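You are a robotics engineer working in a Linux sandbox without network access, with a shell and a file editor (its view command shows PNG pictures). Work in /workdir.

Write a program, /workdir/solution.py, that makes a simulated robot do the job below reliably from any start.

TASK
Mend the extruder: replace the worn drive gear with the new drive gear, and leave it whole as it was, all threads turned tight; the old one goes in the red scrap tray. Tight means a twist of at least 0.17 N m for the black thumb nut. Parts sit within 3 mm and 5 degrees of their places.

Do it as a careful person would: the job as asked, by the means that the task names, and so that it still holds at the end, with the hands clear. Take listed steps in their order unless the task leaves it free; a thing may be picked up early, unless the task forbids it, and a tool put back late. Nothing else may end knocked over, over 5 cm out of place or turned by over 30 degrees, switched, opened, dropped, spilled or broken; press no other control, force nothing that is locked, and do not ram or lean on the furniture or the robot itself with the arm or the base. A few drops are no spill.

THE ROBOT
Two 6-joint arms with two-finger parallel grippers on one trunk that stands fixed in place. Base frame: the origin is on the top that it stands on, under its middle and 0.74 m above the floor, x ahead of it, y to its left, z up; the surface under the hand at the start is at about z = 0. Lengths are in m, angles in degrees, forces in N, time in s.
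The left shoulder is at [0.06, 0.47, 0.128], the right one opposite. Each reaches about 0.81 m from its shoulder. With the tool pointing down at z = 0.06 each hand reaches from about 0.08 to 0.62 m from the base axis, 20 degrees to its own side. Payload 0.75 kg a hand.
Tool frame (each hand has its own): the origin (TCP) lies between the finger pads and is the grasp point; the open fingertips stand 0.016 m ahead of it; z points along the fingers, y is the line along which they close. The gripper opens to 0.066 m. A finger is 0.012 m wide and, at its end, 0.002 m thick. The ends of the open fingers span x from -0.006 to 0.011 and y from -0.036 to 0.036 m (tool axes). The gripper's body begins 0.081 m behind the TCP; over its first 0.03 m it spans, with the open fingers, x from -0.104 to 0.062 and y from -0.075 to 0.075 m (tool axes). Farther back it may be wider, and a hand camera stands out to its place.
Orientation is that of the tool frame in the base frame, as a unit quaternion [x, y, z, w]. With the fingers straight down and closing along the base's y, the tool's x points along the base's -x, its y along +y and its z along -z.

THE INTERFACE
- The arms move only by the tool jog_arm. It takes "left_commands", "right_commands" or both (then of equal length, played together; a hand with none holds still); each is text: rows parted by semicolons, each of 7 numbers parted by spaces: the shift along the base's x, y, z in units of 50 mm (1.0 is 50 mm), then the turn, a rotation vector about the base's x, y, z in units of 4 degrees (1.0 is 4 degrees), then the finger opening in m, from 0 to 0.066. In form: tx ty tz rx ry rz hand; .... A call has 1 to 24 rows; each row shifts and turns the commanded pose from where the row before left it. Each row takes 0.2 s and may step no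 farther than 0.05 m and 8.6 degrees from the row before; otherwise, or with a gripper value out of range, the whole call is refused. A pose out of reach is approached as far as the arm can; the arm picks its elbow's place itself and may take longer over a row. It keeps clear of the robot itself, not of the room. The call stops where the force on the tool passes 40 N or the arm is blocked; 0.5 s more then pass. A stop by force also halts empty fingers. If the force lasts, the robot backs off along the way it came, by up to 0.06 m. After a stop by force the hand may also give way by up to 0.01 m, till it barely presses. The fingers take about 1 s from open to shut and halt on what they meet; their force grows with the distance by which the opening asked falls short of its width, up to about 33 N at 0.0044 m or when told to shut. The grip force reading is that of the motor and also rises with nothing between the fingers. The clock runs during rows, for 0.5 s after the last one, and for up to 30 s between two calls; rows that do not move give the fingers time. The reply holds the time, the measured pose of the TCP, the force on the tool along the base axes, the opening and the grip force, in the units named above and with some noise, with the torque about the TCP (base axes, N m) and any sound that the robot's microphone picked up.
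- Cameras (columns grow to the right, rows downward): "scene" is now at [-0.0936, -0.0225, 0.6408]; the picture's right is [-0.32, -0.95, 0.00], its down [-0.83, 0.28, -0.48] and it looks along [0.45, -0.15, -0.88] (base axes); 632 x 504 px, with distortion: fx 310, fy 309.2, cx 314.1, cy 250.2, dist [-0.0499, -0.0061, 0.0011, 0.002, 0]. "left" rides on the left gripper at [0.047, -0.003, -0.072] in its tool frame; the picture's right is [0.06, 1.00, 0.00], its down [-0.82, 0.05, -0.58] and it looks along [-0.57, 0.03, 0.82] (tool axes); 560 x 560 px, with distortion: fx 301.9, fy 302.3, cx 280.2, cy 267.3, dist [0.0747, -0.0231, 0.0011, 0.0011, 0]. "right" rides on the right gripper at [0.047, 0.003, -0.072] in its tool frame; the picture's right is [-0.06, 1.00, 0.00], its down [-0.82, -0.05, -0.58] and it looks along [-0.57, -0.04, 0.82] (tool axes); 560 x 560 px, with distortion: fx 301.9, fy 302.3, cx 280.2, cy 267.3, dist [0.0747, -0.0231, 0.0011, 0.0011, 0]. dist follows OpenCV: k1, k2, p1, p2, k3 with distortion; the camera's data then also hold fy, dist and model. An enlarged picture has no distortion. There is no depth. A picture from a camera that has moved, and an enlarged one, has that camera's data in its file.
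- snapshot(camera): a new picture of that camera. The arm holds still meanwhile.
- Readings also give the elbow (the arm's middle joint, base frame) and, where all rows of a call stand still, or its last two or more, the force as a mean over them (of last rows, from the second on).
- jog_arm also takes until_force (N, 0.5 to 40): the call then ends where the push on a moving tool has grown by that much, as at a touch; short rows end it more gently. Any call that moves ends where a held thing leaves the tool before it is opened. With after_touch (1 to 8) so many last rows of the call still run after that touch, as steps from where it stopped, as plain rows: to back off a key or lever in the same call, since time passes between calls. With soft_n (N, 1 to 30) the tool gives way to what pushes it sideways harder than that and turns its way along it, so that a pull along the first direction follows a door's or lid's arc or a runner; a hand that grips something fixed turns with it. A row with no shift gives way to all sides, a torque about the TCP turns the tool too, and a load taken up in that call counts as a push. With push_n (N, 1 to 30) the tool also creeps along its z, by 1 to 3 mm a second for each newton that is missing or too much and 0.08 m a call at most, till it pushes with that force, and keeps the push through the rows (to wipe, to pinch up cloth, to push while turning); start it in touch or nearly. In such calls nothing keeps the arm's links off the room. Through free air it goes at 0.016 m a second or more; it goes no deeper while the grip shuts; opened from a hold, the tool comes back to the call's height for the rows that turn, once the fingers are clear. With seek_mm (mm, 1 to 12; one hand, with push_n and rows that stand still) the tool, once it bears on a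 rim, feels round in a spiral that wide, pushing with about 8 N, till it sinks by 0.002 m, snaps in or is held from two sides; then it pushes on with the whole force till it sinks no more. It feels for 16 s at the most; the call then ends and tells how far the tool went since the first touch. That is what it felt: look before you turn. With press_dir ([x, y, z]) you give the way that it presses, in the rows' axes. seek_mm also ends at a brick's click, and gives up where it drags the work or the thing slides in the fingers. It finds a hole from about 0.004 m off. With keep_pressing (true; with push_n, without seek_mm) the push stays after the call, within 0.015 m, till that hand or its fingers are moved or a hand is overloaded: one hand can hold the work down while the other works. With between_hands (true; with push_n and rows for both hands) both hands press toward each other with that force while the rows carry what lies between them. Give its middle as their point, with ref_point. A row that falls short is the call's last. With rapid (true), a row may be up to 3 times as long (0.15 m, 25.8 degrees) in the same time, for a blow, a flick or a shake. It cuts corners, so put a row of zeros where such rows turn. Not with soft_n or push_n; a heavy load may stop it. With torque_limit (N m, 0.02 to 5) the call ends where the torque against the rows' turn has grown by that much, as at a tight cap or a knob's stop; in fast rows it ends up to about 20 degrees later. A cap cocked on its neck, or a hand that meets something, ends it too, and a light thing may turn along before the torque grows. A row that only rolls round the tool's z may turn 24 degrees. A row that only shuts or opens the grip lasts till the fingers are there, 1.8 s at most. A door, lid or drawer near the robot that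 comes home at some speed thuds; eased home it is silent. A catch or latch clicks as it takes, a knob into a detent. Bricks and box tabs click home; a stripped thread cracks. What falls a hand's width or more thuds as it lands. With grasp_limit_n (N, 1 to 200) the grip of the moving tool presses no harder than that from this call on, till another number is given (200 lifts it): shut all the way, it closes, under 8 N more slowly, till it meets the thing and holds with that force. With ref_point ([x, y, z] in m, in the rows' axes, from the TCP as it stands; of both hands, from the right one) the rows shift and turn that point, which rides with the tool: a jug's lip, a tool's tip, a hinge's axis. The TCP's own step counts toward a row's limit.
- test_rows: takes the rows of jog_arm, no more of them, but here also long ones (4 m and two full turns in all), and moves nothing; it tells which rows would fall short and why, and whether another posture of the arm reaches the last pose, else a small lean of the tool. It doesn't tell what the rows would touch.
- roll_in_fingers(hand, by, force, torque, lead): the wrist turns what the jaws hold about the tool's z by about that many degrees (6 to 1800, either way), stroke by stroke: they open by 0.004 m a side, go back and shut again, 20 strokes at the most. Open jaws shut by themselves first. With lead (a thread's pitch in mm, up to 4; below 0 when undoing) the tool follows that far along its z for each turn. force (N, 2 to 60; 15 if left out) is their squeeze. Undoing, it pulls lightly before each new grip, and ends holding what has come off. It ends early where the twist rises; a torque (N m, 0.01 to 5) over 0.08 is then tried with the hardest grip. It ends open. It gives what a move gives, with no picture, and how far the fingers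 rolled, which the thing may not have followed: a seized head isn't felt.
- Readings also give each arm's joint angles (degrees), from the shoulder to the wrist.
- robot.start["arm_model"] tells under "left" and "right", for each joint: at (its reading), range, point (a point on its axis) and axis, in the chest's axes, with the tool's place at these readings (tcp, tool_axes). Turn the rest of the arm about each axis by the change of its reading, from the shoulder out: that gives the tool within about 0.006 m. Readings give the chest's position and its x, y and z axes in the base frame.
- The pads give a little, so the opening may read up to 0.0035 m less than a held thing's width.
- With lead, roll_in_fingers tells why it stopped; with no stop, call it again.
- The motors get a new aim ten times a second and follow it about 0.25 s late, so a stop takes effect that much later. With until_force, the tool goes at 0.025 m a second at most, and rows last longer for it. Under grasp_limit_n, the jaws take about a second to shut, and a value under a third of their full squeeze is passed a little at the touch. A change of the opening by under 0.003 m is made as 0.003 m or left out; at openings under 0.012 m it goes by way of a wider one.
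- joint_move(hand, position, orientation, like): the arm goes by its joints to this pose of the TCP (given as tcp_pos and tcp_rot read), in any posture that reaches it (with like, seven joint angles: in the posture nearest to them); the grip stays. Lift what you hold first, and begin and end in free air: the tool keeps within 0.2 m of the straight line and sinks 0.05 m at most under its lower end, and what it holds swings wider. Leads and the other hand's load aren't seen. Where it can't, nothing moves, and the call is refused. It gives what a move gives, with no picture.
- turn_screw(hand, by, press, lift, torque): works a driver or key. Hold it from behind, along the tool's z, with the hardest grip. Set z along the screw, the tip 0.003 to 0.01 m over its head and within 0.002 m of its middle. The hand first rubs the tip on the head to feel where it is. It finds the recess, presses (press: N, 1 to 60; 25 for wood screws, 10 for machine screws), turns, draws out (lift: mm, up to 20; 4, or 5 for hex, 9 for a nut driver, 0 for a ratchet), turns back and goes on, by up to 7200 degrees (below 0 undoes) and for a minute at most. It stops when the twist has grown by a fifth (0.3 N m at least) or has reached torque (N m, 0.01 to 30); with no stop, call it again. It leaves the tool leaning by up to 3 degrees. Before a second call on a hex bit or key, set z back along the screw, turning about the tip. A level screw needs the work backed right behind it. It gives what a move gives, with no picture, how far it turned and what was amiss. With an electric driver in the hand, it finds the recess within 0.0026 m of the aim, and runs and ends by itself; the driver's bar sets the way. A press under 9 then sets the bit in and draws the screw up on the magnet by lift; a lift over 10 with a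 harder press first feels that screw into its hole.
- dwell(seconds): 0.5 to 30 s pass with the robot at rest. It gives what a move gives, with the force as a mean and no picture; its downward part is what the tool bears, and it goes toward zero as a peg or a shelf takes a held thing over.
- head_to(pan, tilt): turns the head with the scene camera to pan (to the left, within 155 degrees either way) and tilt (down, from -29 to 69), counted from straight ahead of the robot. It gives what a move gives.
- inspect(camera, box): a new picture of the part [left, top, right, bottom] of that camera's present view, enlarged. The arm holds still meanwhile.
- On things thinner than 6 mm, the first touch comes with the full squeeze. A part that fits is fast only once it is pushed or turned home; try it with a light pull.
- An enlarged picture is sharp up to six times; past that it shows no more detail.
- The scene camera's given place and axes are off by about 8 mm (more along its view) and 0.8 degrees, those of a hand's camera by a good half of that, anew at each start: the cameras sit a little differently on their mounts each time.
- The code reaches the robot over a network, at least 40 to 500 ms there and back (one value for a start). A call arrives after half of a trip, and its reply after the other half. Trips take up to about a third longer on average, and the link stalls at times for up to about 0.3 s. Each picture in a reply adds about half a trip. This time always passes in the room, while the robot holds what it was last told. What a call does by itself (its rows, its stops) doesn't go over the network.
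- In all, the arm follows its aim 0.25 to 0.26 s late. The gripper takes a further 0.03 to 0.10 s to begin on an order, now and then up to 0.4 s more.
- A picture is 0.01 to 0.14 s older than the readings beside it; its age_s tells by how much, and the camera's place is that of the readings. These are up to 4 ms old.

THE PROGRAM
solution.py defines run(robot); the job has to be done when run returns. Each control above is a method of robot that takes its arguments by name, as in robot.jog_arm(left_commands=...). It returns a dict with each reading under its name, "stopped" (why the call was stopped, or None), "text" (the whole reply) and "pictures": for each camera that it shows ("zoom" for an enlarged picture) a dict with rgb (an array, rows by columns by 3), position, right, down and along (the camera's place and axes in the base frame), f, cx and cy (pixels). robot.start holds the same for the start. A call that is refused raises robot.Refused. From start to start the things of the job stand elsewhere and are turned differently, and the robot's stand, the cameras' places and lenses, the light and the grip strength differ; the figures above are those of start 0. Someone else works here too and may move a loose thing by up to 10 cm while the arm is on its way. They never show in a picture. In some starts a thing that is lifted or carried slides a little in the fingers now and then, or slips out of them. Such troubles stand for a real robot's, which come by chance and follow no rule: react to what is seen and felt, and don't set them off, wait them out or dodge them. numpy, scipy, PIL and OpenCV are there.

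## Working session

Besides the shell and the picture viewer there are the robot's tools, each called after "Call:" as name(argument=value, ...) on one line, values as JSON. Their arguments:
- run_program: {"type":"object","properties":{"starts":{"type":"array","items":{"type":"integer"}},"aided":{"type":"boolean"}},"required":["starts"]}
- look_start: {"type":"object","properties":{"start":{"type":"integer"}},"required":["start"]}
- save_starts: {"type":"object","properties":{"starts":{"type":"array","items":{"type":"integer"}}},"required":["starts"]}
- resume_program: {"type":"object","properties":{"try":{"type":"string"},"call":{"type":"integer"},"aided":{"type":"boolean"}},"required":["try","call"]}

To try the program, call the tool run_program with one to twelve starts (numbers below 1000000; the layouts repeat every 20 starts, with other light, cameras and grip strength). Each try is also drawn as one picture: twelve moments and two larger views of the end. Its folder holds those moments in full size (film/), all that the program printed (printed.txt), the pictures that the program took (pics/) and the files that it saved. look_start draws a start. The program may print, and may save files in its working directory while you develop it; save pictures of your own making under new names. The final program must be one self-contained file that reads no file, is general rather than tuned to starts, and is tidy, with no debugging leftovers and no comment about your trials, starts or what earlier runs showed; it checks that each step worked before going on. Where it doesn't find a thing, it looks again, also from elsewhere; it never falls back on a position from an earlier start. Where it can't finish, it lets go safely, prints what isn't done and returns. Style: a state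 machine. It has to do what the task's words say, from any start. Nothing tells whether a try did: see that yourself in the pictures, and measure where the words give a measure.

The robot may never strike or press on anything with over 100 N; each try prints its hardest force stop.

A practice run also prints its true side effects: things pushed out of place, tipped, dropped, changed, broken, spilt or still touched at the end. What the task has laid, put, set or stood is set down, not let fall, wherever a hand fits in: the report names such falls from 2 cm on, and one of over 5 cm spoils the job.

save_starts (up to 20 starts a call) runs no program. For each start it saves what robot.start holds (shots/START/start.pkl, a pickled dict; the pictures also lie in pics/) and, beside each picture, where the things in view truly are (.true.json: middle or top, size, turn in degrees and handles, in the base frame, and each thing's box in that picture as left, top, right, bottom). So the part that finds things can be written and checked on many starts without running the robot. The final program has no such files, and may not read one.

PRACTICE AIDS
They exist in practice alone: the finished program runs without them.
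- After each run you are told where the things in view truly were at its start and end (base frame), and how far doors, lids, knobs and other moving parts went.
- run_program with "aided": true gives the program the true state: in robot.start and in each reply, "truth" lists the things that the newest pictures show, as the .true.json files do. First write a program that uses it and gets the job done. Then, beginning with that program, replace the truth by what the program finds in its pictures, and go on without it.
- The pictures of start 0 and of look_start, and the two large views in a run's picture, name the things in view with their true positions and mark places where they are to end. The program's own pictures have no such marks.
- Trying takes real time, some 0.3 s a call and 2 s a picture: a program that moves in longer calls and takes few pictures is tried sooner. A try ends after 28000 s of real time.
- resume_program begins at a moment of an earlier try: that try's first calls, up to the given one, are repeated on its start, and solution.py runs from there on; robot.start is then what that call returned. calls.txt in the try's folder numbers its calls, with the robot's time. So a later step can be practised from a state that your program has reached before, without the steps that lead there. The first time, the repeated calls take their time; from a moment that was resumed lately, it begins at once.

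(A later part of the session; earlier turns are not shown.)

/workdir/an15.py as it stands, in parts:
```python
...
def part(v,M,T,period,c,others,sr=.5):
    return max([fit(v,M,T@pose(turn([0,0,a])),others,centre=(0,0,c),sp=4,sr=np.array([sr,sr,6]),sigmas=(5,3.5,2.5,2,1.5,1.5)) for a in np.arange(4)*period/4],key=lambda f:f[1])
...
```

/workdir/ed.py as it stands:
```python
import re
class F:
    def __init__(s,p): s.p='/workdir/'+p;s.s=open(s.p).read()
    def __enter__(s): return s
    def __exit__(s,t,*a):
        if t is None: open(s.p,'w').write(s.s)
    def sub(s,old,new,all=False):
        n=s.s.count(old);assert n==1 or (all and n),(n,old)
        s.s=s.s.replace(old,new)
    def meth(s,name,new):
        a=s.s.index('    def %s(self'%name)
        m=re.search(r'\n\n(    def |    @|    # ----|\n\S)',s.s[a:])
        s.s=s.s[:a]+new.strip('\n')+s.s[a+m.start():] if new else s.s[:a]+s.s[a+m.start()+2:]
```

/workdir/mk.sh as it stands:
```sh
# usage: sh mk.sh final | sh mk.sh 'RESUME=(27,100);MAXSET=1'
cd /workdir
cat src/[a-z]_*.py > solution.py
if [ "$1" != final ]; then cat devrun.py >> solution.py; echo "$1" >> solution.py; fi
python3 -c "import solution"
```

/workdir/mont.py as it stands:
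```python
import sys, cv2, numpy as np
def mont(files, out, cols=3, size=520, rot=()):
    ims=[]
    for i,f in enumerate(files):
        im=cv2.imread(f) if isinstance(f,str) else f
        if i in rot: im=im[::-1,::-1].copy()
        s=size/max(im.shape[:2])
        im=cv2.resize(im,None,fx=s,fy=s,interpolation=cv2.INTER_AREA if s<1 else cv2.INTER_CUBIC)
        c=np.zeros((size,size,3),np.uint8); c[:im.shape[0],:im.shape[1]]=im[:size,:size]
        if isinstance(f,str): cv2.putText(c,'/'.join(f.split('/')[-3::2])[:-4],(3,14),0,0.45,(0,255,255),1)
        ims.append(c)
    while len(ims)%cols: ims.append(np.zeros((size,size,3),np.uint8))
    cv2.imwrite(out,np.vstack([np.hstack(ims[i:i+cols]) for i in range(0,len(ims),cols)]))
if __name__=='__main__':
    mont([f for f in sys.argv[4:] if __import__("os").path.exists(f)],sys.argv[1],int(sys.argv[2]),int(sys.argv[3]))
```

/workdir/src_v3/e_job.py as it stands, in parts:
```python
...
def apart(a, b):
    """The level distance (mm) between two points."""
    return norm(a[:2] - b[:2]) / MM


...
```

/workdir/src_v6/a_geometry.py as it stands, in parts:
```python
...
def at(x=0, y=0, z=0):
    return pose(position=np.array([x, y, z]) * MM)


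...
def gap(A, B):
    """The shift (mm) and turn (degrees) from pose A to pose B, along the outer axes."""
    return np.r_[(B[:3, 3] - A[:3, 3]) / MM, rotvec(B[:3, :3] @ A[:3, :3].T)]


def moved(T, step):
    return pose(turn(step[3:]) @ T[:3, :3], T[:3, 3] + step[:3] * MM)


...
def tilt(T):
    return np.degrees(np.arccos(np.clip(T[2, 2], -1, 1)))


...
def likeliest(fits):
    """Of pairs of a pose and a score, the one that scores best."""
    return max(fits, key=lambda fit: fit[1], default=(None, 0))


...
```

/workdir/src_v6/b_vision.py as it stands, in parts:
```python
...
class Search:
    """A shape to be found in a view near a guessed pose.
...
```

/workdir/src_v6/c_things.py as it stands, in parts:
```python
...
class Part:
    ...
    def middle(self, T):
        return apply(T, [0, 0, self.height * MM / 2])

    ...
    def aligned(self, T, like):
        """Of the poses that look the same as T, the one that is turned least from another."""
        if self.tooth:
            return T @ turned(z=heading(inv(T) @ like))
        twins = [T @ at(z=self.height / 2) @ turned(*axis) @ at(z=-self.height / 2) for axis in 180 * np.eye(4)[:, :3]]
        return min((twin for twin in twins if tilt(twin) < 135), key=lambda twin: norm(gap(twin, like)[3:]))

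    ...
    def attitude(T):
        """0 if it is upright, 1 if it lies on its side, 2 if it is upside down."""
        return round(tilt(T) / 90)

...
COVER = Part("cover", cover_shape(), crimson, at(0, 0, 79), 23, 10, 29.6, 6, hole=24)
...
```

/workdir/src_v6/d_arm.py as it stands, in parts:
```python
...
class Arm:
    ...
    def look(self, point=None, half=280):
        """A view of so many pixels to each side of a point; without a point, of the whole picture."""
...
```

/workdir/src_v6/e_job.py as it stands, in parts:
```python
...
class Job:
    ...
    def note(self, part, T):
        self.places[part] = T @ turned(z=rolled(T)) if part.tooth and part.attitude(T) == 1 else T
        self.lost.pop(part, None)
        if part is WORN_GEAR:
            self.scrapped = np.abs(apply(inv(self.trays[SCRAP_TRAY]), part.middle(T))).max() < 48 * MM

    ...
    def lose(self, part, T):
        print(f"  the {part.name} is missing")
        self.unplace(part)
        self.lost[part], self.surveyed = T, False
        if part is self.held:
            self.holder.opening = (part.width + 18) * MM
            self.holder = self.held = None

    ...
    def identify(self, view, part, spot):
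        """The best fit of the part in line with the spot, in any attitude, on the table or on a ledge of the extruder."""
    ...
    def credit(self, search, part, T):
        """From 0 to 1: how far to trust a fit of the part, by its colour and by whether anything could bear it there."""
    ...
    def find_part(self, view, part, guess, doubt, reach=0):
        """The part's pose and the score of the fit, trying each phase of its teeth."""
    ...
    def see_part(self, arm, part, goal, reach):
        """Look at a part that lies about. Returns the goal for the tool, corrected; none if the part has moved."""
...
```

```bash
cd /workdir && cat > tmp/e1.py <<'EOF'
from ed import F
with F('src/e_job.py') as f:
    f.meth('see_part', '''    def see_part(self, arm, part, goal, reach):
        """Look at a part that lies about. Returns the goal for the tool, corrected; none if the part has moved."""
        before = self.places[part]
        level, leaning = np.abs(before[2, :3]) < 0.7, abs(tilt(before) - 90 * part.attitude(before)) > 10
        settled = level & [1, 1, not part.tooth] & (not leaning)
        doubt = (*np.where(level, 12 if reach else 2, 2), *np.where(settled, 1.2, 8))
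        view = arm.look(part.middle(before), 100 if part.tooth and not reach else 150)
        search = Search(view, part.shape, before, part.middle(at()), doubt)
        T, score = self.find_part(view, part, before, doubt, reach)
        if part is COVER and tilt(T) > 20:
            score *= self.credit(search, part, T)
        if score < part.good - 0.05:
            T, score = likeliest([(T, score), self.identify(view, part, part.middle(before))])
        if score < part.good - (0.17 if part.tooth else 0.1):
            if not reach and self.credit(search, part, before) > 0.75:     # its colour shows between the fingers
                return goal
            self.lose(part, before)
            return None
        T = part.aligned(T, before)
        self.note(part, T)
        return T @ inv(before) @ goal if apart(T, before) < 8 and norm(gap(T, before)[3:]) < 15 else None
''')
EOF
PYTHONPATH=. python3 tmp/e1.py && diff src/e_job.py src_v6/e_job.py; sh mk.sh 'MAXSET=8;RESUME=(61,86,208)'
```

```text
456,458c456,457
<         level, leaning = np.abs(before[2, :3]) < 0.7, abs(tilt(before) - 90 * part.attitude(before)) > 10
<         settled = level & [1, 1, not part.tooth] & (not leaning)
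<         doubt = (*np.where(level, 12 if reach else 2, 2), *np.where(settled, 1.2, 8))
---
>         level = np.abs(before[2, :3]) < 0.7
>         doubt = (*np.where(level, 12 if reach else 2, 2), *np.where(level & [1, 1, not part.tooth], 1.2, 8))
460d458
<         search = Search(view, part.shape, before, part.middle(at()), doubt)
463c461
<             score *= self.credit(search, part, T)
---
>             score *= self.credit(Search(view, part.shape, T, part.middle(at()), doubt), part, T)
467,468d464
<             if not reach and self.credit(search, part, before) > 0.75:     # its colour shows between the fingers
<                 return goal
```

Call:
resume_program(try="061_start86", call=208, aided=true)

```text
start 86: the program ran to its end; ended at 889 s after 254 calls; force stops 0; side effects: none; picture: runs/062_start86/film.png
truly, at the start (base frame, m): extruder middle [0.259, 0.061, 0.051], turned -62.0 degrees; new drive gear middle [0.302, 0.235, 0.016], turned -59.0 degrees; extruder cover middle [0.259, 0.061, 0.084], turned -62.0 degrees; black thumb nut middle [0.271, 0.04, 0.096], turned -62.0 degrees; scrap top [0.276, -0.123, 0.004], turned -111.0 degrees; blue parts tray middle [0.302, 0.235, 0.006], turned -59.0 degrees; red scrap tray middle [0.276, -0.123, 0.013], turned -111.0 degrees; extruder leaflet middle [0.513, 0.001, 0.133], turned -90.0 degrees; teal refill coil middle [0.5, 0.47, 0.018], turned -172.0 degrees
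truly, at the end (base frame, m): extruder middle [0.259, 0.061, 0.051], turned -62.0 degrees; new drive gear middle [0.259, 0.061, 0.068], turned 142.0 degrees; extruder cover middle [0.26, 0.061, 0.084], turned -62.0 degrees; black thumb nut middle [0.271, 0.04, 0.096], turned 2.0 degrees; worn drive gear middle [0.276, -0.123, 0.014], turned -78.0 degrees; scrap top [0.276, -0.123, 0.004], turned -111.0 degrees; blue parts tray middle [0.307, 0.236, 0.006], turned -59.0 degrees; red scrap tray middle [0.276, -0.123, 0.013], turned -111.0 degrees; teal refill coil middle [0.5, 0.47, 0.018], turned -172.0 degrees; extruder leaflet middle [0.513, 0.001, 0.133], turned -90.0 degrees
451 twist on the nut: 0.38 N m
462 the extruder is mended
462 calls 462 pics 50 cpu 56
```

```bash
cd /workdir && rm -rf src_v7 && cp -r src src_v7 && sh mk.sh 'MAXSET=8;DROP=[("worn gear","scrap")]'
```

```text
(no output)
```

Call:
run_program(starts=[94,95,97,98], aided=true)

```text
start 94: the program ran to its end; ended at 2341 s after 678 calls; force stops 0; side effects: ex worn was dropped, not set down; picture: runs/063_start94/film.png
truly, at the start (base frame, m): extruder middle [0.18, 0.017, 0.051], turned -74.0 degrees; new drive gear middle [0.219, 0.234, 0.016], turned -80.0 degrees; extruder cover middle [0.18, 0.017, 0.084], turned -74.0 degrees; black thumb nut middle [0.187, -0.006, 0.096], turned -74.0 degrees; scrap top [0.229, -0.194, 0.004], turned -85.0 degrees; extruder leaflet middle [0.454, 0.067, 0.133], turned -77.0 degrees; blue parts tray middle [0.219, 0.234, 0.006], turned -80.0 degrees; red scrap tray middle [0.229, -0.194, 0.013], turned -85.0 degrees; teal refill coil middle [0.45, 0.42, 0.018], turned -172.0 degrees
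truly, at the end (base frame, m): extruder middle [0.179, 0.01, 0.051], turned -76.0 degrees; new drive gear middle [0.219, 0.234, 0.016], turned -80.0 degrees; extruder cover middle [0.098, 0.176, 0.005], turned -75.0 degrees; black thumb nut middle [0.341, -0.343, 0.007], turned 102.0 degrees; worn drive gear middle [0.292, 0.005, 0.011], turned 159.0 degrees; scrap top [0.229, -0.194, 0.004], turned -85.0 degrees; blue parts tray middle [0.219, 0.234, 0.006], turned -80.0 degrees; red scrap tray middle [0.229, -0.194, 0.013], turned -85.0 degrees; teal refill coil middle [0.45, 0.42, 0.018], turned -172.0 degrees; extruder leaflet middle [0.454, 0.067, 0.133], turned -77.0 degrees
189 dropped on purpose
190 the worn gear is missing
208 the worn gear is missing
228 the worn gear is missing
254 the worn gear is missing
274 the worn gear is missing
300 the worn gear is missing
319 the worn gear is missing
353 the worn gear is missing
373 the worn gear is missing
399 the worn gear is missing
425 the worn gear is missing
444 the worn gear is missing
458 the worn gear is missing
486 the worn gear is missing
506 the left arm was stopped: the pose is out of reach
531 the worn gear is missing
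557 the worn gear is missing
583 the worn gear is missing
603 the worn gear is missing
623 the worn gear is missing
649 the worn gear is missing
678 not done: the new gear is not fitted, the cover is not fitted, the thumb nut is not fitted, the worn gear is n
678 calls 678 pics 326 cpu 1163

start 95: the program ran to its end; ended at 1400 s after 553 calls; force stops 0; side effects: none; picture: runs/063_start95/film.png
truly, at the start (base frame, m): extruder middle [0.241, -0.02, 0.051], turned -138.0 degrees; new drive gear middle [0.28, 0.188, 0.016], turned -86.0 degrees; extruder cover middle [0.241, -0.02, 0.084], turned -138.0 degrees; black thumb nut middle [0.224, -0.036, 0.096], turned -138.0 degrees; scrap top [0.291, -0.236, 0.004], turned -80.0 degrees; blue parts tray middle [0.28, 0.188, 0.006], turned -86.0 degrees; extruder leaflet middle [0.52, 0.007, 0.133], turned -85.0 degrees; red scrap tray middle [0.291, -0.236, 0.013], turned -80.0 degrees; teal refill coil middle [0.5, 0.37, 0.018], turned -172.0 degrees
truly, at the end (base frame, m): extruder middle [0.239, -0.022, 0.051], turned -134.0 degrees; new drive gear middle [0.167, 0.111, 0.01], turned -38.0 degrees; extruder cover middle [0.367, -0.358, 0.005], turned -180.0 degrees; black thumb nut middle [0.166, -0.176, 0.007], turned 89.0 degrees; worn drive gear middle [0.283, -0.246, 0.014], turned -103.0 degrees; scrap top [0.29, -0.237, 0.004], turned -80.0 degrees; red scrap tray middle [0.29, -0.237, 0.013], turned -80.0 degrees; blue parts tray middle [0.28, 0.188, 0.006], turned -86.0 degrees; teal refill coil middle [0.5, 0.37, 0.018], turned -172.0 degrees; extruder leaflet middle [0.543, 0.025, 0.133], turned -80.0 degrees
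157 dropped on purpose
176 the worn gear is missing
198 the right arm was stopped: the pose is out of reach
280 the worn gear is missing
302 the right arm was stopped: the pose is out of reach
327 the worn gear is missing
344 the right arm was stopped: the pose is out of reach
364 the right arm was stopped: the pose is out of reach
415 the worn gear is missing
434 the right arm was stopped: the pose is out of reach
493 the worn gear is missing
530 the red tray is not where it was
538 the left arm does not reach so far
553 not done: the new gear is not fitted, the cover is not fitted, the thumb nut is not fitted, the worn gear is n
553 calls 553 pics 245 cpu 530

start 97: the program ran to its end; ended at 1292 s after 470 calls; force stops 7, the hardest at 59 N; side effects: ex worn was dropped, not set down; picture: runs/063_start97/film.png
truly, at the start (base frame, m): extruder middle [0.241, 0.014, 0.051], turned -57.0 degrees; new drive gear middle [0.225, 0.215, 0.016], turned -66.0 degrees; extruder cover middle [0.241, 0.014, 0.084], turned -57.0 degrees; black thumb nut middle [0.254, -0.006, 0.096], turned -57.0 degrees; scrap top [0.225, -0.201, 0.004], turned -91.0 degrees; extruder leaflet middle [0.48, 0.096, 0.133], turned -86.0 degrees; red scrap tray middle [0.225, -0.201, 0.013], turned -91.0 degrees; blue parts tray middle [0.225, 0.215, 0.006], turned -66.0 degrees; teal refill coil middle [0.45, 0.42, 0.018], turned -172.0 degrees
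truly, at the end (base frame, m): extruder middle [0.241, 0.014, 0.051], turned -57.0 degrees; new drive gear middle [0.225, 0.215, 0.016], turned -66.0 degrees; extruder cover middle [0.034, 0.174, 0.005], turned -89.0 degrees; black thumb nut middle [0.116, 0.134, 0.007], turned 133.0 degrees; worn drive gear middle [0.36, 0.089, 0.01], turned 44.0 degrees; scrap top [0.225, -0.201, 0.004], turned -91.0 degrees; blue parts tray middle [0.225, 0.215, 0.006], turned -66.0 degrees; red scrap tray middle [0.225, -0.201, 0.013], turned -91.0 degrees; teal refill coil middle [0.45, 0.42, 0.018], turned -172.0 degrees; extruder leaflet middle [0.48, 0.096, 0.133], turned -86.0 degrees
189 dropped on purpose
190 the worn gear is missing
238 the worn gear is missing
265 the worn gear is missing
277 the worn gear is missing
314 the worn gear is missing
360 the worn gear is missing
383 the left arm was stopped: stopped in row 5 (left hand): the force on the tool passed its limit at 43 N (the re
395 the left arm was stopped: stopped in row 4 (left hand): the force on the tool passed its limit at 50 N (the re
409 the left arm was stopped: stopped in row 4 (left hand): the force on the tool passed its limit at 50 N (the re
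423 the left arm was stopped: stopped in row 4 (left hand): the force on the tool passed its limit at 49 N (the re
437 the left arm was stopped: stopped in row 4 (left hand): the force on the tool passed its limit at 59 N (the re
451 the left arm was stopped: stopped in row 4 (left hand): the force on the tool passed its limit at 48 N (the re
465 the left arm was stopped: stopped in row 4 (left hand): the force on the tool passed its limit at 46 N (the re
470 not done: the new gear is not fitted, the cover is not fitted, the thumb nut is not fitted, the worn gear is n
470 calls 470 pics 180 cpu 487

start 98: the program ran to its end; ended at 888 s after 479 calls; force stops 0; side effects: none; picture: runs/063_start98/film.png
truly, at the start (base frame, m): extruder middle [0.24, -0.01, 0.051], turned -131.0 degrees; new drive gear middle [0.238, 0.181, 0.016], turned -93.0 degrees; extruder cover middle [0.24, -0.01, 0.084], turned -131.0 degrees; black thumb nut middle [0.224, -0.028, 0.096], turned -131.0 degrees; scrap top [0.251, -0.181, 0.004], turned -90.0 degrees; extruder leaflet middle [0.473, -0.096, 0.133], turned -78.0 degrees; red scrap tray middle [0.251, -0.181, 0.013], turned -90.0 degrees; blue parts tray middle [0.238, 0.181, 0.006], turned -93.0 degrees; teal refill coil middle [0.45, 0.42, 0.018], turned -172.0 degrees
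truly, at the end (base frame, m): extruder middle [0.238, -0.011, 0.051], turned -130.0 degrees; new drive gear middle [0.238, -0.011, 0.068], turned 91.0 degrees; extruder cover middle [0.238, -0.011, 0.084], turned -130.0 degrees; black thumb nut middle [0.222, -0.03, 0.096], turned 87.0 degrees; worn drive gear middle [0.249, -0.182, 0.014], turned -133.0 degrees; scrap top [0.251, -0.181, 0.004], turned -90.0 degrees; red scrap tray middle [0.251, -0.181, 0.013], turned -90.0 degrees; blue parts tray middle [0.238, 0.182, 0.006], turned -93.0 degrees; teal refill coil middle [0.45, 0.42, 0.018], turned -172.0 degrees; extruder leaflet middle [0.473, -0.096, 0.133], turned -78.0 degrees
176 dropped on purpose
177 the worn gear is missing
468 twist on the nut: 0.43 N m
479 the extruder is mended
479 calls 479 pics 91 cpu 55
```

```bash
cd /workdir; for s in 94; do echo == $s; awk '$1>=185 && $1<=260' runs/063_start$s/log.txt | grep -v "push\|leaflet\|tray \|settle\|scene\|SAID" | cut -c1-170 | head -70; done
```

```text
== 94
 185   358  part worn gear 0.67 [-0.15  0.09 -0.18 -1.09  0.68  5.35] ([0.179, 0.01, 0.103], -76.0, 0)
 185   358  part worn gear 0.67 [-0.01  0.01 -0.03 -0.    0.05  0.02] ([0.179, 0.01, 0.103], -76.0, 0)
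 185   358  part worn gear 0.67 [-0.42 -2.01 -0.08 -5.81  1.21  0.08] ([0.179, 0.01, 0.103], -76.0, 0)
 185   358  part worn gear 0.67 [ 0.39  2.03 -0.19  5.82 -1.12 -0.03] ([0.179, 0.01, 0.103], -76.0, 0)
 185   358  held True [ 3.4   0.13 24.45] [-0.03 -0.   -1.  ] w 20.30
 186   358  locate 0.81 [-0.03 -0.11 -0.93 -0.01 -0.01 -0.07]
 186   358 == scrap worn gear
 189   365 DROPPED [179.39  15.46 125.7   79.51 164.48]
 189   365 SETBACK dropped on purpose
 189   365 == regroup worn gear
 190   366 LOST worn gear [179.85  18.99 101.62  78.9   13.95] ([0.292, 0.005, 0.011], 159.0, 90)
 190   366 == survey 
 195   374 == search 
 197   380  locate 0.71 [ 0.33 -1.43  0.33  0.35 -0.   -0.3 ]
 197   380  height worn gear None ([0.292, 0.005, 0.011], 159.0, 90)
 197   380  suspects [[281.0, 7.0], [-37.0, -35.0], [170.0, -146.0], [71.0, 499.0]] ([0.292, 0.005, 0.011], 159.0, 90)
 199   384  suspects [[242.0, -20.0], [299.0, 16.0], [194.0, -5.0], [185.0, 25.0]] ([0.292, 0.005, 0.011], 159.0, 90)
 200   384  identify worn gear 0.10 [227.03 -19.41  14.4    0.96   0.25  -0.16] ([0.292, 0.005, 0.011], 159.0, 90)
 201   384  identify worn gear 0.39 [291.8    4.42  14.98   0.37   0.92  -0.1 ] ([0.292, 0.005, 0.011], 159.0, 90)
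 202   384  identify worn gear 0.25 [211.52  16.97  68.06  -0.27   0.96  -0.07] ([0.292, 0.005, 0.011], 159.0, 90)
 203   384  identify worn gear 0.39 [206.81  33.08  66.35  -0.24   0.97   0.02] ([0.292, 0.005, 0.011], 159.0, 90)
 205   406  suspects [[284.0, 10.0], [125.0, 1.0], [263.0, -131.0], [185.0, -137.0]] ([0.292, 0.005, 0.011], 159.0, 90)
 206   406  identify worn gear 0.52 [291.62   7.06   6.51   0.38   0.92  -0.02] ([0.292, 0.005, 0.011], 159.0, 90)
 206   406 == pick_up 
 206   406  plan left [291.72   7.31  18.51] [-0.01 -0.02 -1.  ] [ 63.31  39.68  71.36  -1.37  69.56 -49.25]
 208   416  part worn gear 0.33 [ 0.77 -4.99 -1.43 -2.17 -4.29 -4.31] ([0.292, 0.005, 0.011], 159.0, 90)
 208   416  identify worn gear 0.36 [293.38   4.05  14.27   0.34   0.94  -0.01] ([0.292, 0.005, 0.011], 159.0, 90)
 208   416 LOST worn gear [287.79  -2.17   6.73  67.42  91.25] ([0.292, 0.005, 0.011], 159.0, 90)
 208   416 == survey 
 214   433 == search 
 214   433  suspects [[284.0, 10.0], [173.0, -233.0], [326.0, -332.0], [170.0, -146.0]] ([0.292, 0.005, 0.011], 159.0, 90)
 216   440  suspects [[239.0, -14.0], [296.0, 19.0], [194.0, -5.0], [185.0, 28.0]] ([0.292, 0.005, 0.011], 159.0, 90)
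 217   440  identify worn gear 0.09 [233.89  -5.    20.8    0.01   0.     1.  ] ([0.292, 0.005, 0.011], 159.0, 90)
 218   440  identify worn gear 0.37 [291.86   5.06  12.74   0.37   0.92  -0.11] ([0.292, 0.005, 0.011], 159.0, 90)
 219   440  identify worn gear 0.23 [211.55  18.91  66.1   -0.28   0.96  -0.05] ([0.292, 0.005, 0.011], 159.0, 90)
 220   440  identify worn gear 0.36 [205.24  30.56  70.5   -0.25   0.97  -0.02] ([0.292, 0.005, 0.011], 159.0, 90)
 223   475  suspects [[284.0, -8.0], [275.0, -137.0], [218.0, -53.0], [260.0, 172.0]] ([0.292, 0.005, 0.011], 159.0, 90)
 224   475  identify worn gear 0.65 [291.49   8.59   6.1    0.33   0.94   0.01] ([0.292, 0.005, 0.011], 159.0, 90)
 224   475 == pick_up 
 224   475  plan left [291.44   8.43  18.1 ] [ 0.    0.01 -1.  ] [ 63.88  40.46  70.02  -3.01  71.51 -44.94]
 228   497  part worn gear 0.27 [ 1.39 -6.99 -1.35 -1.25 -4.41  1.38] ([0.292, 0.005, 0.011], 159.0, 90)
 228   497  identify worn gear 0.33 [293.86   3.44   9.87   0.37   0.87  -0.33] ([0.292, 0.005, 0.011], 159.0, 90)
 228   497 LOST worn gear [288.17  -0.84   5.96  70.59  89.18] ([0.292, 0.005, 0.011], 159.0, 90)
 228   497 == survey 
 234   516 == search 
 234   516  suspects [[281.0, 10.0], [326.0, -332.0], [173.0, -233.0], [167.0, -155.0]] ([0.292, 0.005, 0.011], 159.0, 90)
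 236   524  suspects [[239.0, -14.0], [293.0, 19.0], [194.0, -8.0], [221.0, 61.0]] ([0.292, 0.005, 0.011], 159.0, 90)
 237   524  identify worn gear 0.10 [234.94 -18.19  25.34   0.48  -0.85   0.22] ([0.292, 0.005, 0.011], 159.0, 90)
 238   524  identify worn gear 0.39 [290.61   6.37  18.94   0.36   0.92  -0.11] ([0.292, 0.005, 0.011], 159.0, 90)
 239   524  identify worn gear 0.23 [210.99  18.87  65.25  -0.3    0.95  -0.09] ([0.292, 0.005, 0.011], 159.0, 90)
 240   524  identify worn gear 0.05 [218.03  50.06  13.28  -0.98  -0.19   0.07] ([0.292, 0.005, 0.011], 159.0, 90)
 243   553  suspects [[269.0, -137.0], [272.0, -245.0], [218.0, -248.0], [299.0, -341.0]] ([0.292, 0.005, 0.011], 159.0, 90)
 244   553  identify worn gear 0.09 [ 265.46 -138.03   11.61   -0.12    0.99    0.05] ([0.292, 0.005, 0.011], 159.0, 90)
 245   553  identify worn gear 0.19 [ 274.56 -240.52   15.64    0.79   -0.6    -0.08] ([0.292, 0.005, 0.011], 159.0, 90)
 246   553  identify worn gear 0.14 [ 225.72 -243.6    12.95    0.33   -0.94   -0.02] ([0.292, 0.005, 0.011], 159.0, 90)
 247   553  identify worn gear 0.07 [ 316.5  -348.2    14.98   -0.93   -0.36   -0.03] ([0.292, 0.005, 0.011], 159.0, 90)
 249   565  suspects [[281.0, -8.0], [227.0, -50.0], [275.0, -137.0], [257.0, 172.0]] ([0.292, 0.005, 0.011], 159.0, 90)
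 250   565  identify worn gear 0.65 [291.57   9.25   5.36   0.33   0.94   0.01] ([0.292, 0.005, 0.011], 159.0, 90)
 250   565 == pick_up 
 250   565  plan left [291.52   9.13  17.35] [ 0.    0.01 -1.  ] [ 63.79  40.3   70.45  -2.87  71.1  -45.06]
 254   584  part worn gear 0.31 [ 0.82 -8.15 -1.25  0.3  -0.98 -0.79] ([0.292, 0.005, 0.011], 159.0, 90)
 254   584  identify worn gear 0.24 [294.86   5.19  14.5   -0.94   0.34  -0.04] ([0.292, 0.005, 0.011], 159.0, 90)
 254   584 LOST worn gear [288.25  -0.18   5.25  70.61  89.37] ([0.292, 0.005, 0.011], 159.0, 90)
 254   584 == survey 
 260   598 == search 
 260   598  suspects [[284.0, 7.0], [167.0, -155.0], [71.0, 499.0], [485.0, 424.0]] ([0.292, 0.005, 0.011], 159.0, 90)
```

```bash
cd /workdir/runs/063_start94 && python3 ../../mont.py ../../tmp/m.png 4 400 v0199_wide.jpg v0201_idworngear.jpg v0206_idworngear.jpg v0208_worngear.jpg v0208_idworngear.jpg v0224_idworngear.jpg v0228_worngear.jpg v0228_idworngear.jpg; cd ..; for s in 95 97; do echo == $s; awk '$1>=155 && $1<=400' 063_start$s/log.txt | grep  "identify\|LOST\|part worn\|plan\|SETBACK\|shut\|==" | cut -c1-150 | head -75; done
```

```text
== 95
 157   286 SETBACK dropped on purpose
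 157   286 == regroup worn gear
 158   288 == survey worn gear
 163   295 == scrap worn gear
 167   304  part worn gear 0.22 [-3.41 -6.28 -5.68 -0.24 -0.49  0.67] ([0.283, -0.243, 0.031], -131.0, 35)
 167   304  part worn gear 0.22 [-3.9  -3.92 -3.16 -1.54  1.23 -6.1 ] ([0.283, -0.243, 0.031], -131.0, 35)
 167   304  part worn gear 0.22 [-4.89 -4.74 -4.63  2.9  -1.27 -5.72] ([0.283, -0.243, 0.031], -131.0, 35)
 167   304  part worn gear 0.23 [-0.88 -4.83 -2.23  0.52 -0.38 -5.24] ([0.283, -0.243, 0.031], -131.0, 35)
 167   304  part worn gear 0.29 [-6.5  -6.66 -5.63 -4.66  2.47 -6.34] ([0.283, -0.243, 0.031], -131.0, 35)
 167   304  part worn gear 0.23 [-4.68 -4.86 -4.07 -1.31  1.91 -1.77] ([0.283, -0.243, 0.031], -131.0, 35)
 167   304  part worn gear 0.27 [-6.18 -6.33 -4.8  -4.63  2.53 -7.17] ([0.283, -0.243, 0.031], -131.0, 35)
 167   304  part worn gear 0.17 [-2.07 -9.88 -5.13 -3.11  2.8   2.09] ([0.283, -0.243, 0.031], -131.0, 35)
 167   304  part worn gear 0.23 [-4.55 -2.25 -2.95 -1.66  0.84  4.25] ([0.283, -0.243, 0.031], -131.0, 35)
 167   304  part worn gear 0.27 [-3.89 -4.05 -3.03  2.94 -1.75 -3.99] ([0.283, -0.243, 0.031], -131.0, 35)
 167   304  part worn gear 0.24 [-1.98 -6.74 -3.31 -1.61  2.17  2.22] ([0.283, -0.243, 0.031], -131.0, 35)
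 167   304  part worn gear 0.26 [ 0.4  -0.7  -0.64  0.49 -0.17 -7.91] ([0.283, -0.243, 0.031], -131.0, 35)
 167   304  part worn gear 0.23 [-6.03 -5.59 -4.93 -5.39  2.95 -3.7 ] ([0.283, -0.243, 0.031], -131.0, 35)
 167   304  part worn gear 0.24 [-3.05 -4.17 -1.24 -0.22  0.04 -2.42] ([0.283, -0.243, 0.031], -131.0, 35)
 167   304  part worn gear 0.48 [-7.12 -7.47 -3.98 -6.47  4.44 -3.23] ([0.283, -0.243, 0.031], -131.0, 35)
 167   304  part worn gear 0.23 [-6.33 -6.03 -6.22  0.77  3.52  4.82] ([0.283, -0.243, 0.031], -131.0, 35)
 167   304  part worn gear 0.30 [-1.74 -2.82 -1.16 -2.94 -2.8   5.02] ([0.283, -0.243, 0.031], -131.0, 35)
 167   304  part worn gear 0.27 [-4.53 -4.87 -3.96 -2.76  4.93 -4.8 ] ([0.283, -0.243, 0.031], -131.0, 35)
 167   304  part worn gear 0.32 [-3.94 -4.17 -6.2  -0.28  1.42  0.09] ([0.283, -0.243, 0.031], -131.0, 35)
 167   304  part worn gear 0.29 [ 0.43 -2.55 -0.5   0.16  0.1  -1.45] ([0.283, -0.243, 0.031], -131.0, 35)
 167   304  part worn gear 0.49 [-0.09 -0.13  0.33 -0.17 -0.02 -0.09] ([0.283, -0.243, 0.031], -131.0, 35)
 167   304  part worn gear 0.49 [-1.4  -1.36  1.39 -4.23  4.3  -0.14] ([0.283, -0.243, 0.031], -131.0, 35)
 167   304  part worn gear 0.40 [-0.82 -0.56  2.58  0.64 -0.75 -0.56] ([0.283, -0.243, 0.031], -131.0, 35)
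 176   320  part worn gear 0.28 [-5.   -6.41 -0.23 -0.02 -0.04 -3.6 ] ([0.283, -0.246, 0.014], -103.0, 66)
 176   320  identify worn gear 0.14 [ 282.99 -245.81    5.02    0.61   -0.79    0.03] ([0.283, -0.246, 0.014], -103.0, 66)
 176   320 LOST worn gear [ 283.87 -237.37    2.6    46.62    0.38] ([0.283, -0.246, 0.014], -103.0, 66)
 179   326 == survey 
 183   331 == search 
 188   341  identify worn gear 0.40 [ 277.26 -245.79   21.62    0.64   -0.77   -0.05] ([0.283, -0.246, 0.014], -103.0, 66)
 189   341  identify worn gear 0.23 [ 298.21 -179.01    8.2     0.16   -0.94   -0.29] ([0.283, -0.246, 0.014], -103.0, 66)
 190   341  identify worn gear 0.22 [ 305.59 -293.51   19.14    0.17   -0.98    0.12] ([0.283, -0.246, 0.014], -103.0, 66)
 191   341  identify worn gear 0.22 [ 227.09 -199.45    9.86    0.98    0.16   -0.12] ([0.283, -0.246, 0.014], -103.0, 66)
 194   354  identify worn gear 0.14 [ 233.52 -190.03   11.03   -0.16    0.95    0.26] ([0.283, -0.246, 0.014], -103.0, 66)
 195   354  identify worn gear 0.09 [ 325.03 -184.82   16.08   -0.82   -0.57   -0.05] ([0.283, -0.246, 0.014], -103.0, 66)
 196   354  identify worn gear 0.29 [ 269.57 -251.17   23.45    0.82    0.51    0.25] ([0.283, -0.246, 0.014], -103.0, 66)
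 197   354  identify worn gear 0.07 [284.63 -32.22   6.55   0.69  -0.72   0.03] ([0.283, -0.246, 0.014], -103.0, 66)
 198   371 SETBACK the right arm was stopped: the pose is out of reach
 198   371 == regroup 
 198   371 == survey 
 203   379 == search 
 208   389  identify worn gear 0.21 [ 305.44 -177.16   10.63    0.16   -0.94   -0.29] ([0.283, -0.246, 0.014], -103.0, 66)
 209   389  identify worn gear 0.39 [ 277.74 -245.35   20.32    0.64   -0.76   -0.05] ([0.283, -0.246, 0.014], -103.0, 66)
 210   389  identify worn gear 0.17 [ 310.44 -293.04   12.47    0.18   -0.98    0.13] ([0.283, -0.246, 0.014], -103.0, 66)
 211   389  identify worn gear 0.23 [ 227.76 -199.49   11.5     0.98    0.17   -0.12] ([0.283, -0.246, 0.014], -103.0, 66)
 214   403  identify worn gear 0.01 [ 418.83 -511.13   12.14   -0.99    0.13   -0.  ] ([0.283, -0.246, 0.014], -103.0, 66)
 219   413  identify worn gear 0.16 [ 324.32 -183.14   12.97   -0.71   -0.7    -0.02] ([0.283, -0.246, 0.014], -103.0, 66)
 220   413  identify worn gear 0.07 [ 277.22 -186.51   20.78   -0.12    0.99   -0.01] ([0.283, -0.246, 0.014], -103.0, 66)
 221   413  identify worn gear 0.24 [ 271.22 -250.16   13.19    0.21   -0.98   -0.05] ([0.283, -0.246, 0.014], -103.0, 66)
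 222   413  identify worn gear 0.40 [457.23 498.98  10.9    0.94  -0.34  -0.02] ([0.283, -0.246, 0.014], -103.0, 66)
 238   460  identify worn gear 0.28 [478.28 355.52  22.4   -0.93  -0.37  -0.02] ([0.283, -0.246, 0.014], -103.0, 66)
 239   460  identify worn gear 0.16 [509.47 432.11  19.99   0.59   0.81  -0.06] ([0.283, -0.246, 0.014], -103.0, 66)
 240   460  identify worn gear 0.20 [519.17 370.77   9.91   0.73   0.68   0.04] ([0.283, -0.246, 0.014], -103.0, 66)
 244   477  identify worn gear 0.05 [ 304.8  -282.82   15.02    0.04   -1.     -0.04] ([0.283, -0.246, 0.014], -103.0, 66)
 245   477  identify worn gear 0.13 [ 278.16 -247.57   14.48   -0.72    0.69    0.01] ([0.283, -0.246, 0.014], -103.0, 66)
 246   477  identify worn gear 0.08 [ 317.27 -177.57   10.86   -0.15   -0.99    0.07] ([0.283, -0.246, 0.014], -103.0, 66)
 247   477  identify worn gear 0.10 [ 509.24 -202.99   11.14   -0.25   -0.97   -0.02] ([0.283, -0.246, 0.014], -103.0, 66)
 250   489  identify worn gear 0.15 [ 323.93 -182.06   12.81   -0.47   -0.88   -0.06] ([0.283, -0.246, 0.014], -103.0, 66)
 251   489  identify worn gear 0.35 [ 274.12 -250.92    8.74   -0.08   -0.08    0.99] ([0.283, -0.246, 0.014], -103.0, 66)
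 252   489  identify worn gear 0.06 [ 279.8  -302.46   22.43    0.41   -0.91    0.02] ([0.283, -0.246, 0.014], -103.0, 66)
 253   489  identify worn gear 0.47 [ 445.55 -223.41   21.     -0.35    0.92    0.16] ([0.283, -0.246, 0.014], -103.0, 66)
 256   511  identify worn gear 0.45 [ 481.31 -205.33   10.25   -0.33    0.93    0.15] ([0.283, -0.246, 0.014], -103.0, 66)
 257   511  identify worn gear 0.47 [ 506.91 -198.51   25.55   -0.33    0.93    0.15] ([0.283, -0.246, 0.014], -103.0, 66)
 258   511  identify worn gear 0.01 [ 427.2  -282.11   10.95    0.13    0.99   -0.01] ([0.283, -0.246, 0.014], -103.0, 66)
 261   534  identify worn gear 0.13 [ 271.24 -248.8    15.8     0.87    0.48    0.08] ([0.283, -0.246, 0.014], -103.0, 66)
 262   534  identify worn gear 0.13 [ 167.23 -187.5    12.04   -0.5     0.87   -0.  ] ([0.283, -0.246, 0.014], -103.0, 66)
 263   534  identify worn gear 0.08 [ 326.39 -181.82   10.8    -0.16    0.98   -0.1 ] ([0.283, -0.246, 0.014], -103.0, 66)
 264   534  identify worn gear 0.10 [188.93 -88.66  11.18  -0.72   0.69  -0.  ] ([0.283, -0.246, 0.014], -103.0, 66)
 267   546  identify worn gear 0.05 [242.75 -83.47  13.88  -0.64   0.77   0.01] ([0.283, -0.246, 0.014], -103.0, 66)
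 268   546  identify worn gear 0.05 [ 425.81 -110.22   10.81    0.68    0.73   -0.03] ([0.283, -0.246, 0.014], -103.0, 66)
 269   546  identify worn gear 0.07 [303.14 -21.32  16.08  -0.99  -0.11   0.04] ([0.283, -0.246, 0.014], -103.0, 66)
 270   546  identify worn gear 0.16 [ 441.37 -213.64   15.51   -0.14   -0.98    0.13] ([0.283, -0.246, 0.014], -103.0, 66)
== 97
 158   278 == take_off 
 178   328  shut worn gear 20.40 [ 3.79 -0.04 22.63] [ 69.91  36.59  63.48  -0.2   80.09 -22.7 ]
 185   338  part worn gear 0.72 [ -0.08   0.47  -0.14  -1.34  -0.35 -15.26] ([0.241, 0.016, 0.108], -56.0, 0)
 185   338  part worn gear 0.72 [ 0.02  0.04 -0.07  0.02 -0.07 -0.06] ([0.241, 0.016, 0.108], -56.0, 0)
 185   338  part worn gear 0.71 [-0.35 -1.83 -0.25 -5.53  1.   -0.17] ([0.241, 0.016, 0.108], -56.0, 0)
 185   338  part worn gear 0.72 [ 0.5   1.97 -0.15  5.66 -1.44 -0.03] ([0.241, 0.016, 0.108], -56.0, 0)
 186   338 == scrap worn gear
 189   345 SETBACK dropped on purpose
 189   345 == regroup worn gear
 190   347 LOST worn gear [240.41  16.47  84.83  76.57   2.34] ([0.36, 0.089, 0.01], 44.0, 180)
 190   347 == survey 
 195   355 == search 
 200   365  identify worn gear 0.40 [265.07  57.86  70.86  -0.55   0.83  -0.06] ([0.36, 0.089, 0.01], 44.0, 180)
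 201   365  identify worn gear 0.36 [269.73  38.68  69.93   0.91  -0.42  -0.02] ([0.36, 0.089, 0.01], 44.0, 180)
 202   365  identify worn gear 0.11 [373.43 108.4   12.69  -0.88  -0.47   0.01] ([0.36, 0.089, 0.01], 44.0, 180)
 203   365  identify worn gear 0.11 [261.39  25.6  101.26   0.89  -0.45  -0.01] ([0.36, 0.089, 0.01], 44.0, 180)
 206   386  identify worn gear 0.44 [275.08  78.14  25.8   -0.83  -0.56  -0.04] ([0.36, 0.089, 0.01], 44.0, 180)
 207   386  identify worn gear 0.06 [258.9   19.14  76.93   0.83   0.55  -0.13] ([0.36, 0.089, 0.01], 44.0, 180)
 208   386  identify worn gear 0.35 [363.87  94.     8.68  -0.06  -0.01  -1.  ] ([0.36, 0.089, 0.01], 44.0, 180)
 209   386  identify worn gear 0.17 [234.69  43.91  80.45  -0.51   0.86  -0.02] ([0.36, 0.089, 0.01], 44.0, 180)
 212   410  identify worn gear 0.15 [178.99  11.76  21.95   0.82   0.55  -0.15] ([0.36, 0.089, 0.01], 44.0, 180)
 213   410  identify worn gear 0.39 [362.83  95.65  10.67  -0.03  -0.01  -1.  ] ([0.36, 0.089, 0.01], 44.0, 180)
 214   410  identify worn gear 0.10 [ 269.83 -140.42   16.27    0.94    0.35   -0.04] ([0.36, 0.089, 0.01], 44.0, 180)
 215   410  identify worn gear 0.06 [244.03  -2.57  97.11  -0.86  -0.51  -0.  ] ([0.36, 0.089, 0.01], 44.0, 180)
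 218   427  identify worn gear 0.23 [ 263.27 -131.43   14.43   -0.85   -0.52    0.03] ([0.36, 0.089, 0.01], 44.0, 180)
 219   427  identify worn gear 0.13 [ 176.9  -131.49   15.66    0.98   -0.2     0.03] ([0.36, 0.089, 0.01], 44.0, 180)
 220   427  identify worn gear 0.06 [173.7   55.13  13.46   0.55  -0.84  -0.02] ([0.36, 0.089, 0.01], 44.0, 180)
 221   427  identify worn gear 0.16 [240.51  95.54  14.61  -0.38  -0.93   0.02] ([0.36, 0.089, 0.01], 44.0, 180)
 225   445  identify worn gear 0.02 [ 436.11 -455.45   12.39    0.      1.     -0.01] ([0.36, 0.089, 0.01], 44.0, 180)
 228   452  identify worn gear 0.63 [236.51  -8.05  24.43  -0.83  -0.55  -0.01] ([0.36, 0.089, 0.01], 44.0, 180)
 228   452 == pick_up 
 228   452  plan right [231.94 -11.1   36.74] [ 0.36  0.24 -0.9 ] [ 76.58  23.46  99.37 -26.86  40.54  61.94]
 230   462  part worn gear 0.32 [-0.91 19.03 -0.36  2.79  1.9  -3.08] ([0.36, 0.089, 0.01], 44.0, 180)
 230   462  identify worn gear 0.67 [239.93  -8.56  27.82   0.55  -0.82   0.15] ([0.36, 0.089, 0.01], 44.0, 180)
 230   462 == pick_up 
 230   462  plan right [245.58 -17.06  38.87] [-0.16  0.24 -0.96] [ 62.19  28.21  88.35  16.97  56.29 111.07]
 234   475  part worn gear 0.31 [22.37 -6.32  3.17 -0.27  0.7  -1.47] ([0.36, 0.089, 0.01], 44.0, 180)
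 234   475  identify worn gear 0.53 [259.2   -2.7  102.47  -0.25   0.97  -0.07] ([0.36, 0.089, 0.01], 44.0, 180)
 234   475 == pick_up 
 234   475  plan left [257.15   5.35 113.77] [ 0.15 -0.61 -0.78] [ 63.14  11.79 106.36  19.95  26.15 -29.07]
 238   495  part worn gear 0.18 [-17.27  20.49  -2.19   0.26  -0.94  -6.16] ([0.36, 0.089, 0.01], 44.0, 180)
 238   495  identify worn gear 0.06 [246.66 -16.63 108.4    0.35  -0.94   0.01] ([0.36, 0.089, 0.01], 44.0, 180)
 238   495 LOST worn gear [261.66 -12.37 103.16 104.27  93.91] ([0.36, 0.089, 0.01], 44.0, 180)
 238   495 == survey 
 242   503 == search 
 247   514  identify worn gear 0.39 [264.35  25.24  53.13   0.9   -0.43  -0.01] ([0.36, 0.089, 0.01], 44.0, 180)
 248   514  identify worn gear 0.48 [249.17  46.18  28.27  -0.55   0.84  -0.05] ([0.36, 0.089, 0.01], 44.0, 180)
 249   514  identify worn gear 0.09 [261.69  26.04 101.16   0.89  -0.45  -0.01] ([0.36, 0.089, 0.01], 44.0, 180)
 250   514  identify worn gear 0.11 [373.26 105.32  13.92  -0.89  -0.45  -0.05] ([0.36, 0.089, 0.01], 44.0, 180)
 253   537  identify worn gear 0.45 [282.65  65.83  26.12  -0.83  -0.54  -0.12] ([0.36, 0.089, 0.01], 44.0, 180)
 254   537  identify worn gear 0.11 [255.37   9.49  98.31  -0.94  -0.35   0.01] ([0.36, 0.089, 0.01], 44.0, 180)
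 255   537  identify worn gear 0.37 [364.14  94.79   9.94  -0.05   0.02  -1.  ] ([0.36, 0.089, 0.01], 44.0, 180)
 256   537  identify worn gear 0.17 [229.1   40.64  84.62  -0.52   0.85  -0.03] ([0.36, 0.089, 0.01], 44.0, 180)
 260   574  identify worn gear 0.33 [284.21 -48.8    9.82  -0.56   0.83  -0.06] ([0.36, 0.089, 0.01], 44.0, 180)
 261   574  identify worn gear 0.37 [126.18 111.94  25.93   0.08  -0.09   0.99] ([0.36, 0.089, 0.01], 44.0, 180)
 262   574  identify worn gear 0.51 [359.82  85.07   8.85  -0.05  -0.03  -1.  ] ([0.36, 0.089, 0.01], 44.0, 180)
 263   574  identify worn gear 0.58 [215.26 -60.89   9.2    0.83   0.55  -0.07] ([0.36, 0.089, 0.01], 44.0, 180)
 263   574 == pick_up 
 263   574  plan right [219.17 -58.31  21.39] [ 0.16  0.1  -0.98] [ 72.19  21.56 102.42  -9.44  47.48  45.59]
 265   605  part worn gear 0.23 [-1.09 41.33 -1.09 -2.59 -1.67 -7.79] ([0.36, 0.089, 0.01], 44.0, 180)
 265   605  identify worn gear 0.16 [225.77 -61.55  17.97   0.16  -0.99  -0.06] ([0.36, 0.089, 0.01], 44.0, 180)
 265   605 LOST worn gear [206.95 -66.4    9.94  33.51  94.23] ([0.36, 0.089, 0.01], 44.0, 180)
 265   605 == survey 
 270   616 == search 
 273   623  identify worn gear 0.12 [ 269.07 -140.88   17.25    0.93    0.35   -0.03] ([0.36, 0.089, 0.01], 44.0, 180)
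 274   623  identify worn gear 0.43 [177.18  13.69  22.67   0.81   0.54  -0.22] ([0.36, 0.089, 0.01], 44.0, 180)
 275   623  identify worn gear 0.53 [209.93  -8.46  86.22   0.81   0.54  -0.21] ([0.36, 0.089, 0.01], 44.0, 180)
 275   623 == pick_up 
 275   623  plan left [218.11  -3.02  96.23] [-0.61 -0.41 -0.68] [  53.47   31.97   81.78   51.41   76.95 -112.92]
 277   645  part worn gear 0.07 [-39.12  13.82   7.08  -2.76  -0.02  -2.96] ([0.36, 0.089, 0.01], 44.0, 180)
 277   645  identify worn gear 0.01 [206.39   9.5  116.13   0.31  -0.95  -0.01] ([0.36, 0.089, 0.01], 44.0, 180)
 277   645 LOST worn gear [201.79 -13.87  88.31  33.6  102.05] ([0.36, 0.089, 0.01], 44.0, 180)
 277   645 == survey 
 283   660 == search 
 288   669  identify worn gear 0.23 [181.55   2.92  12.85   0.81   0.54  -0.21] ([0.36, 0.089, 0.01], 44.0, 180)
```

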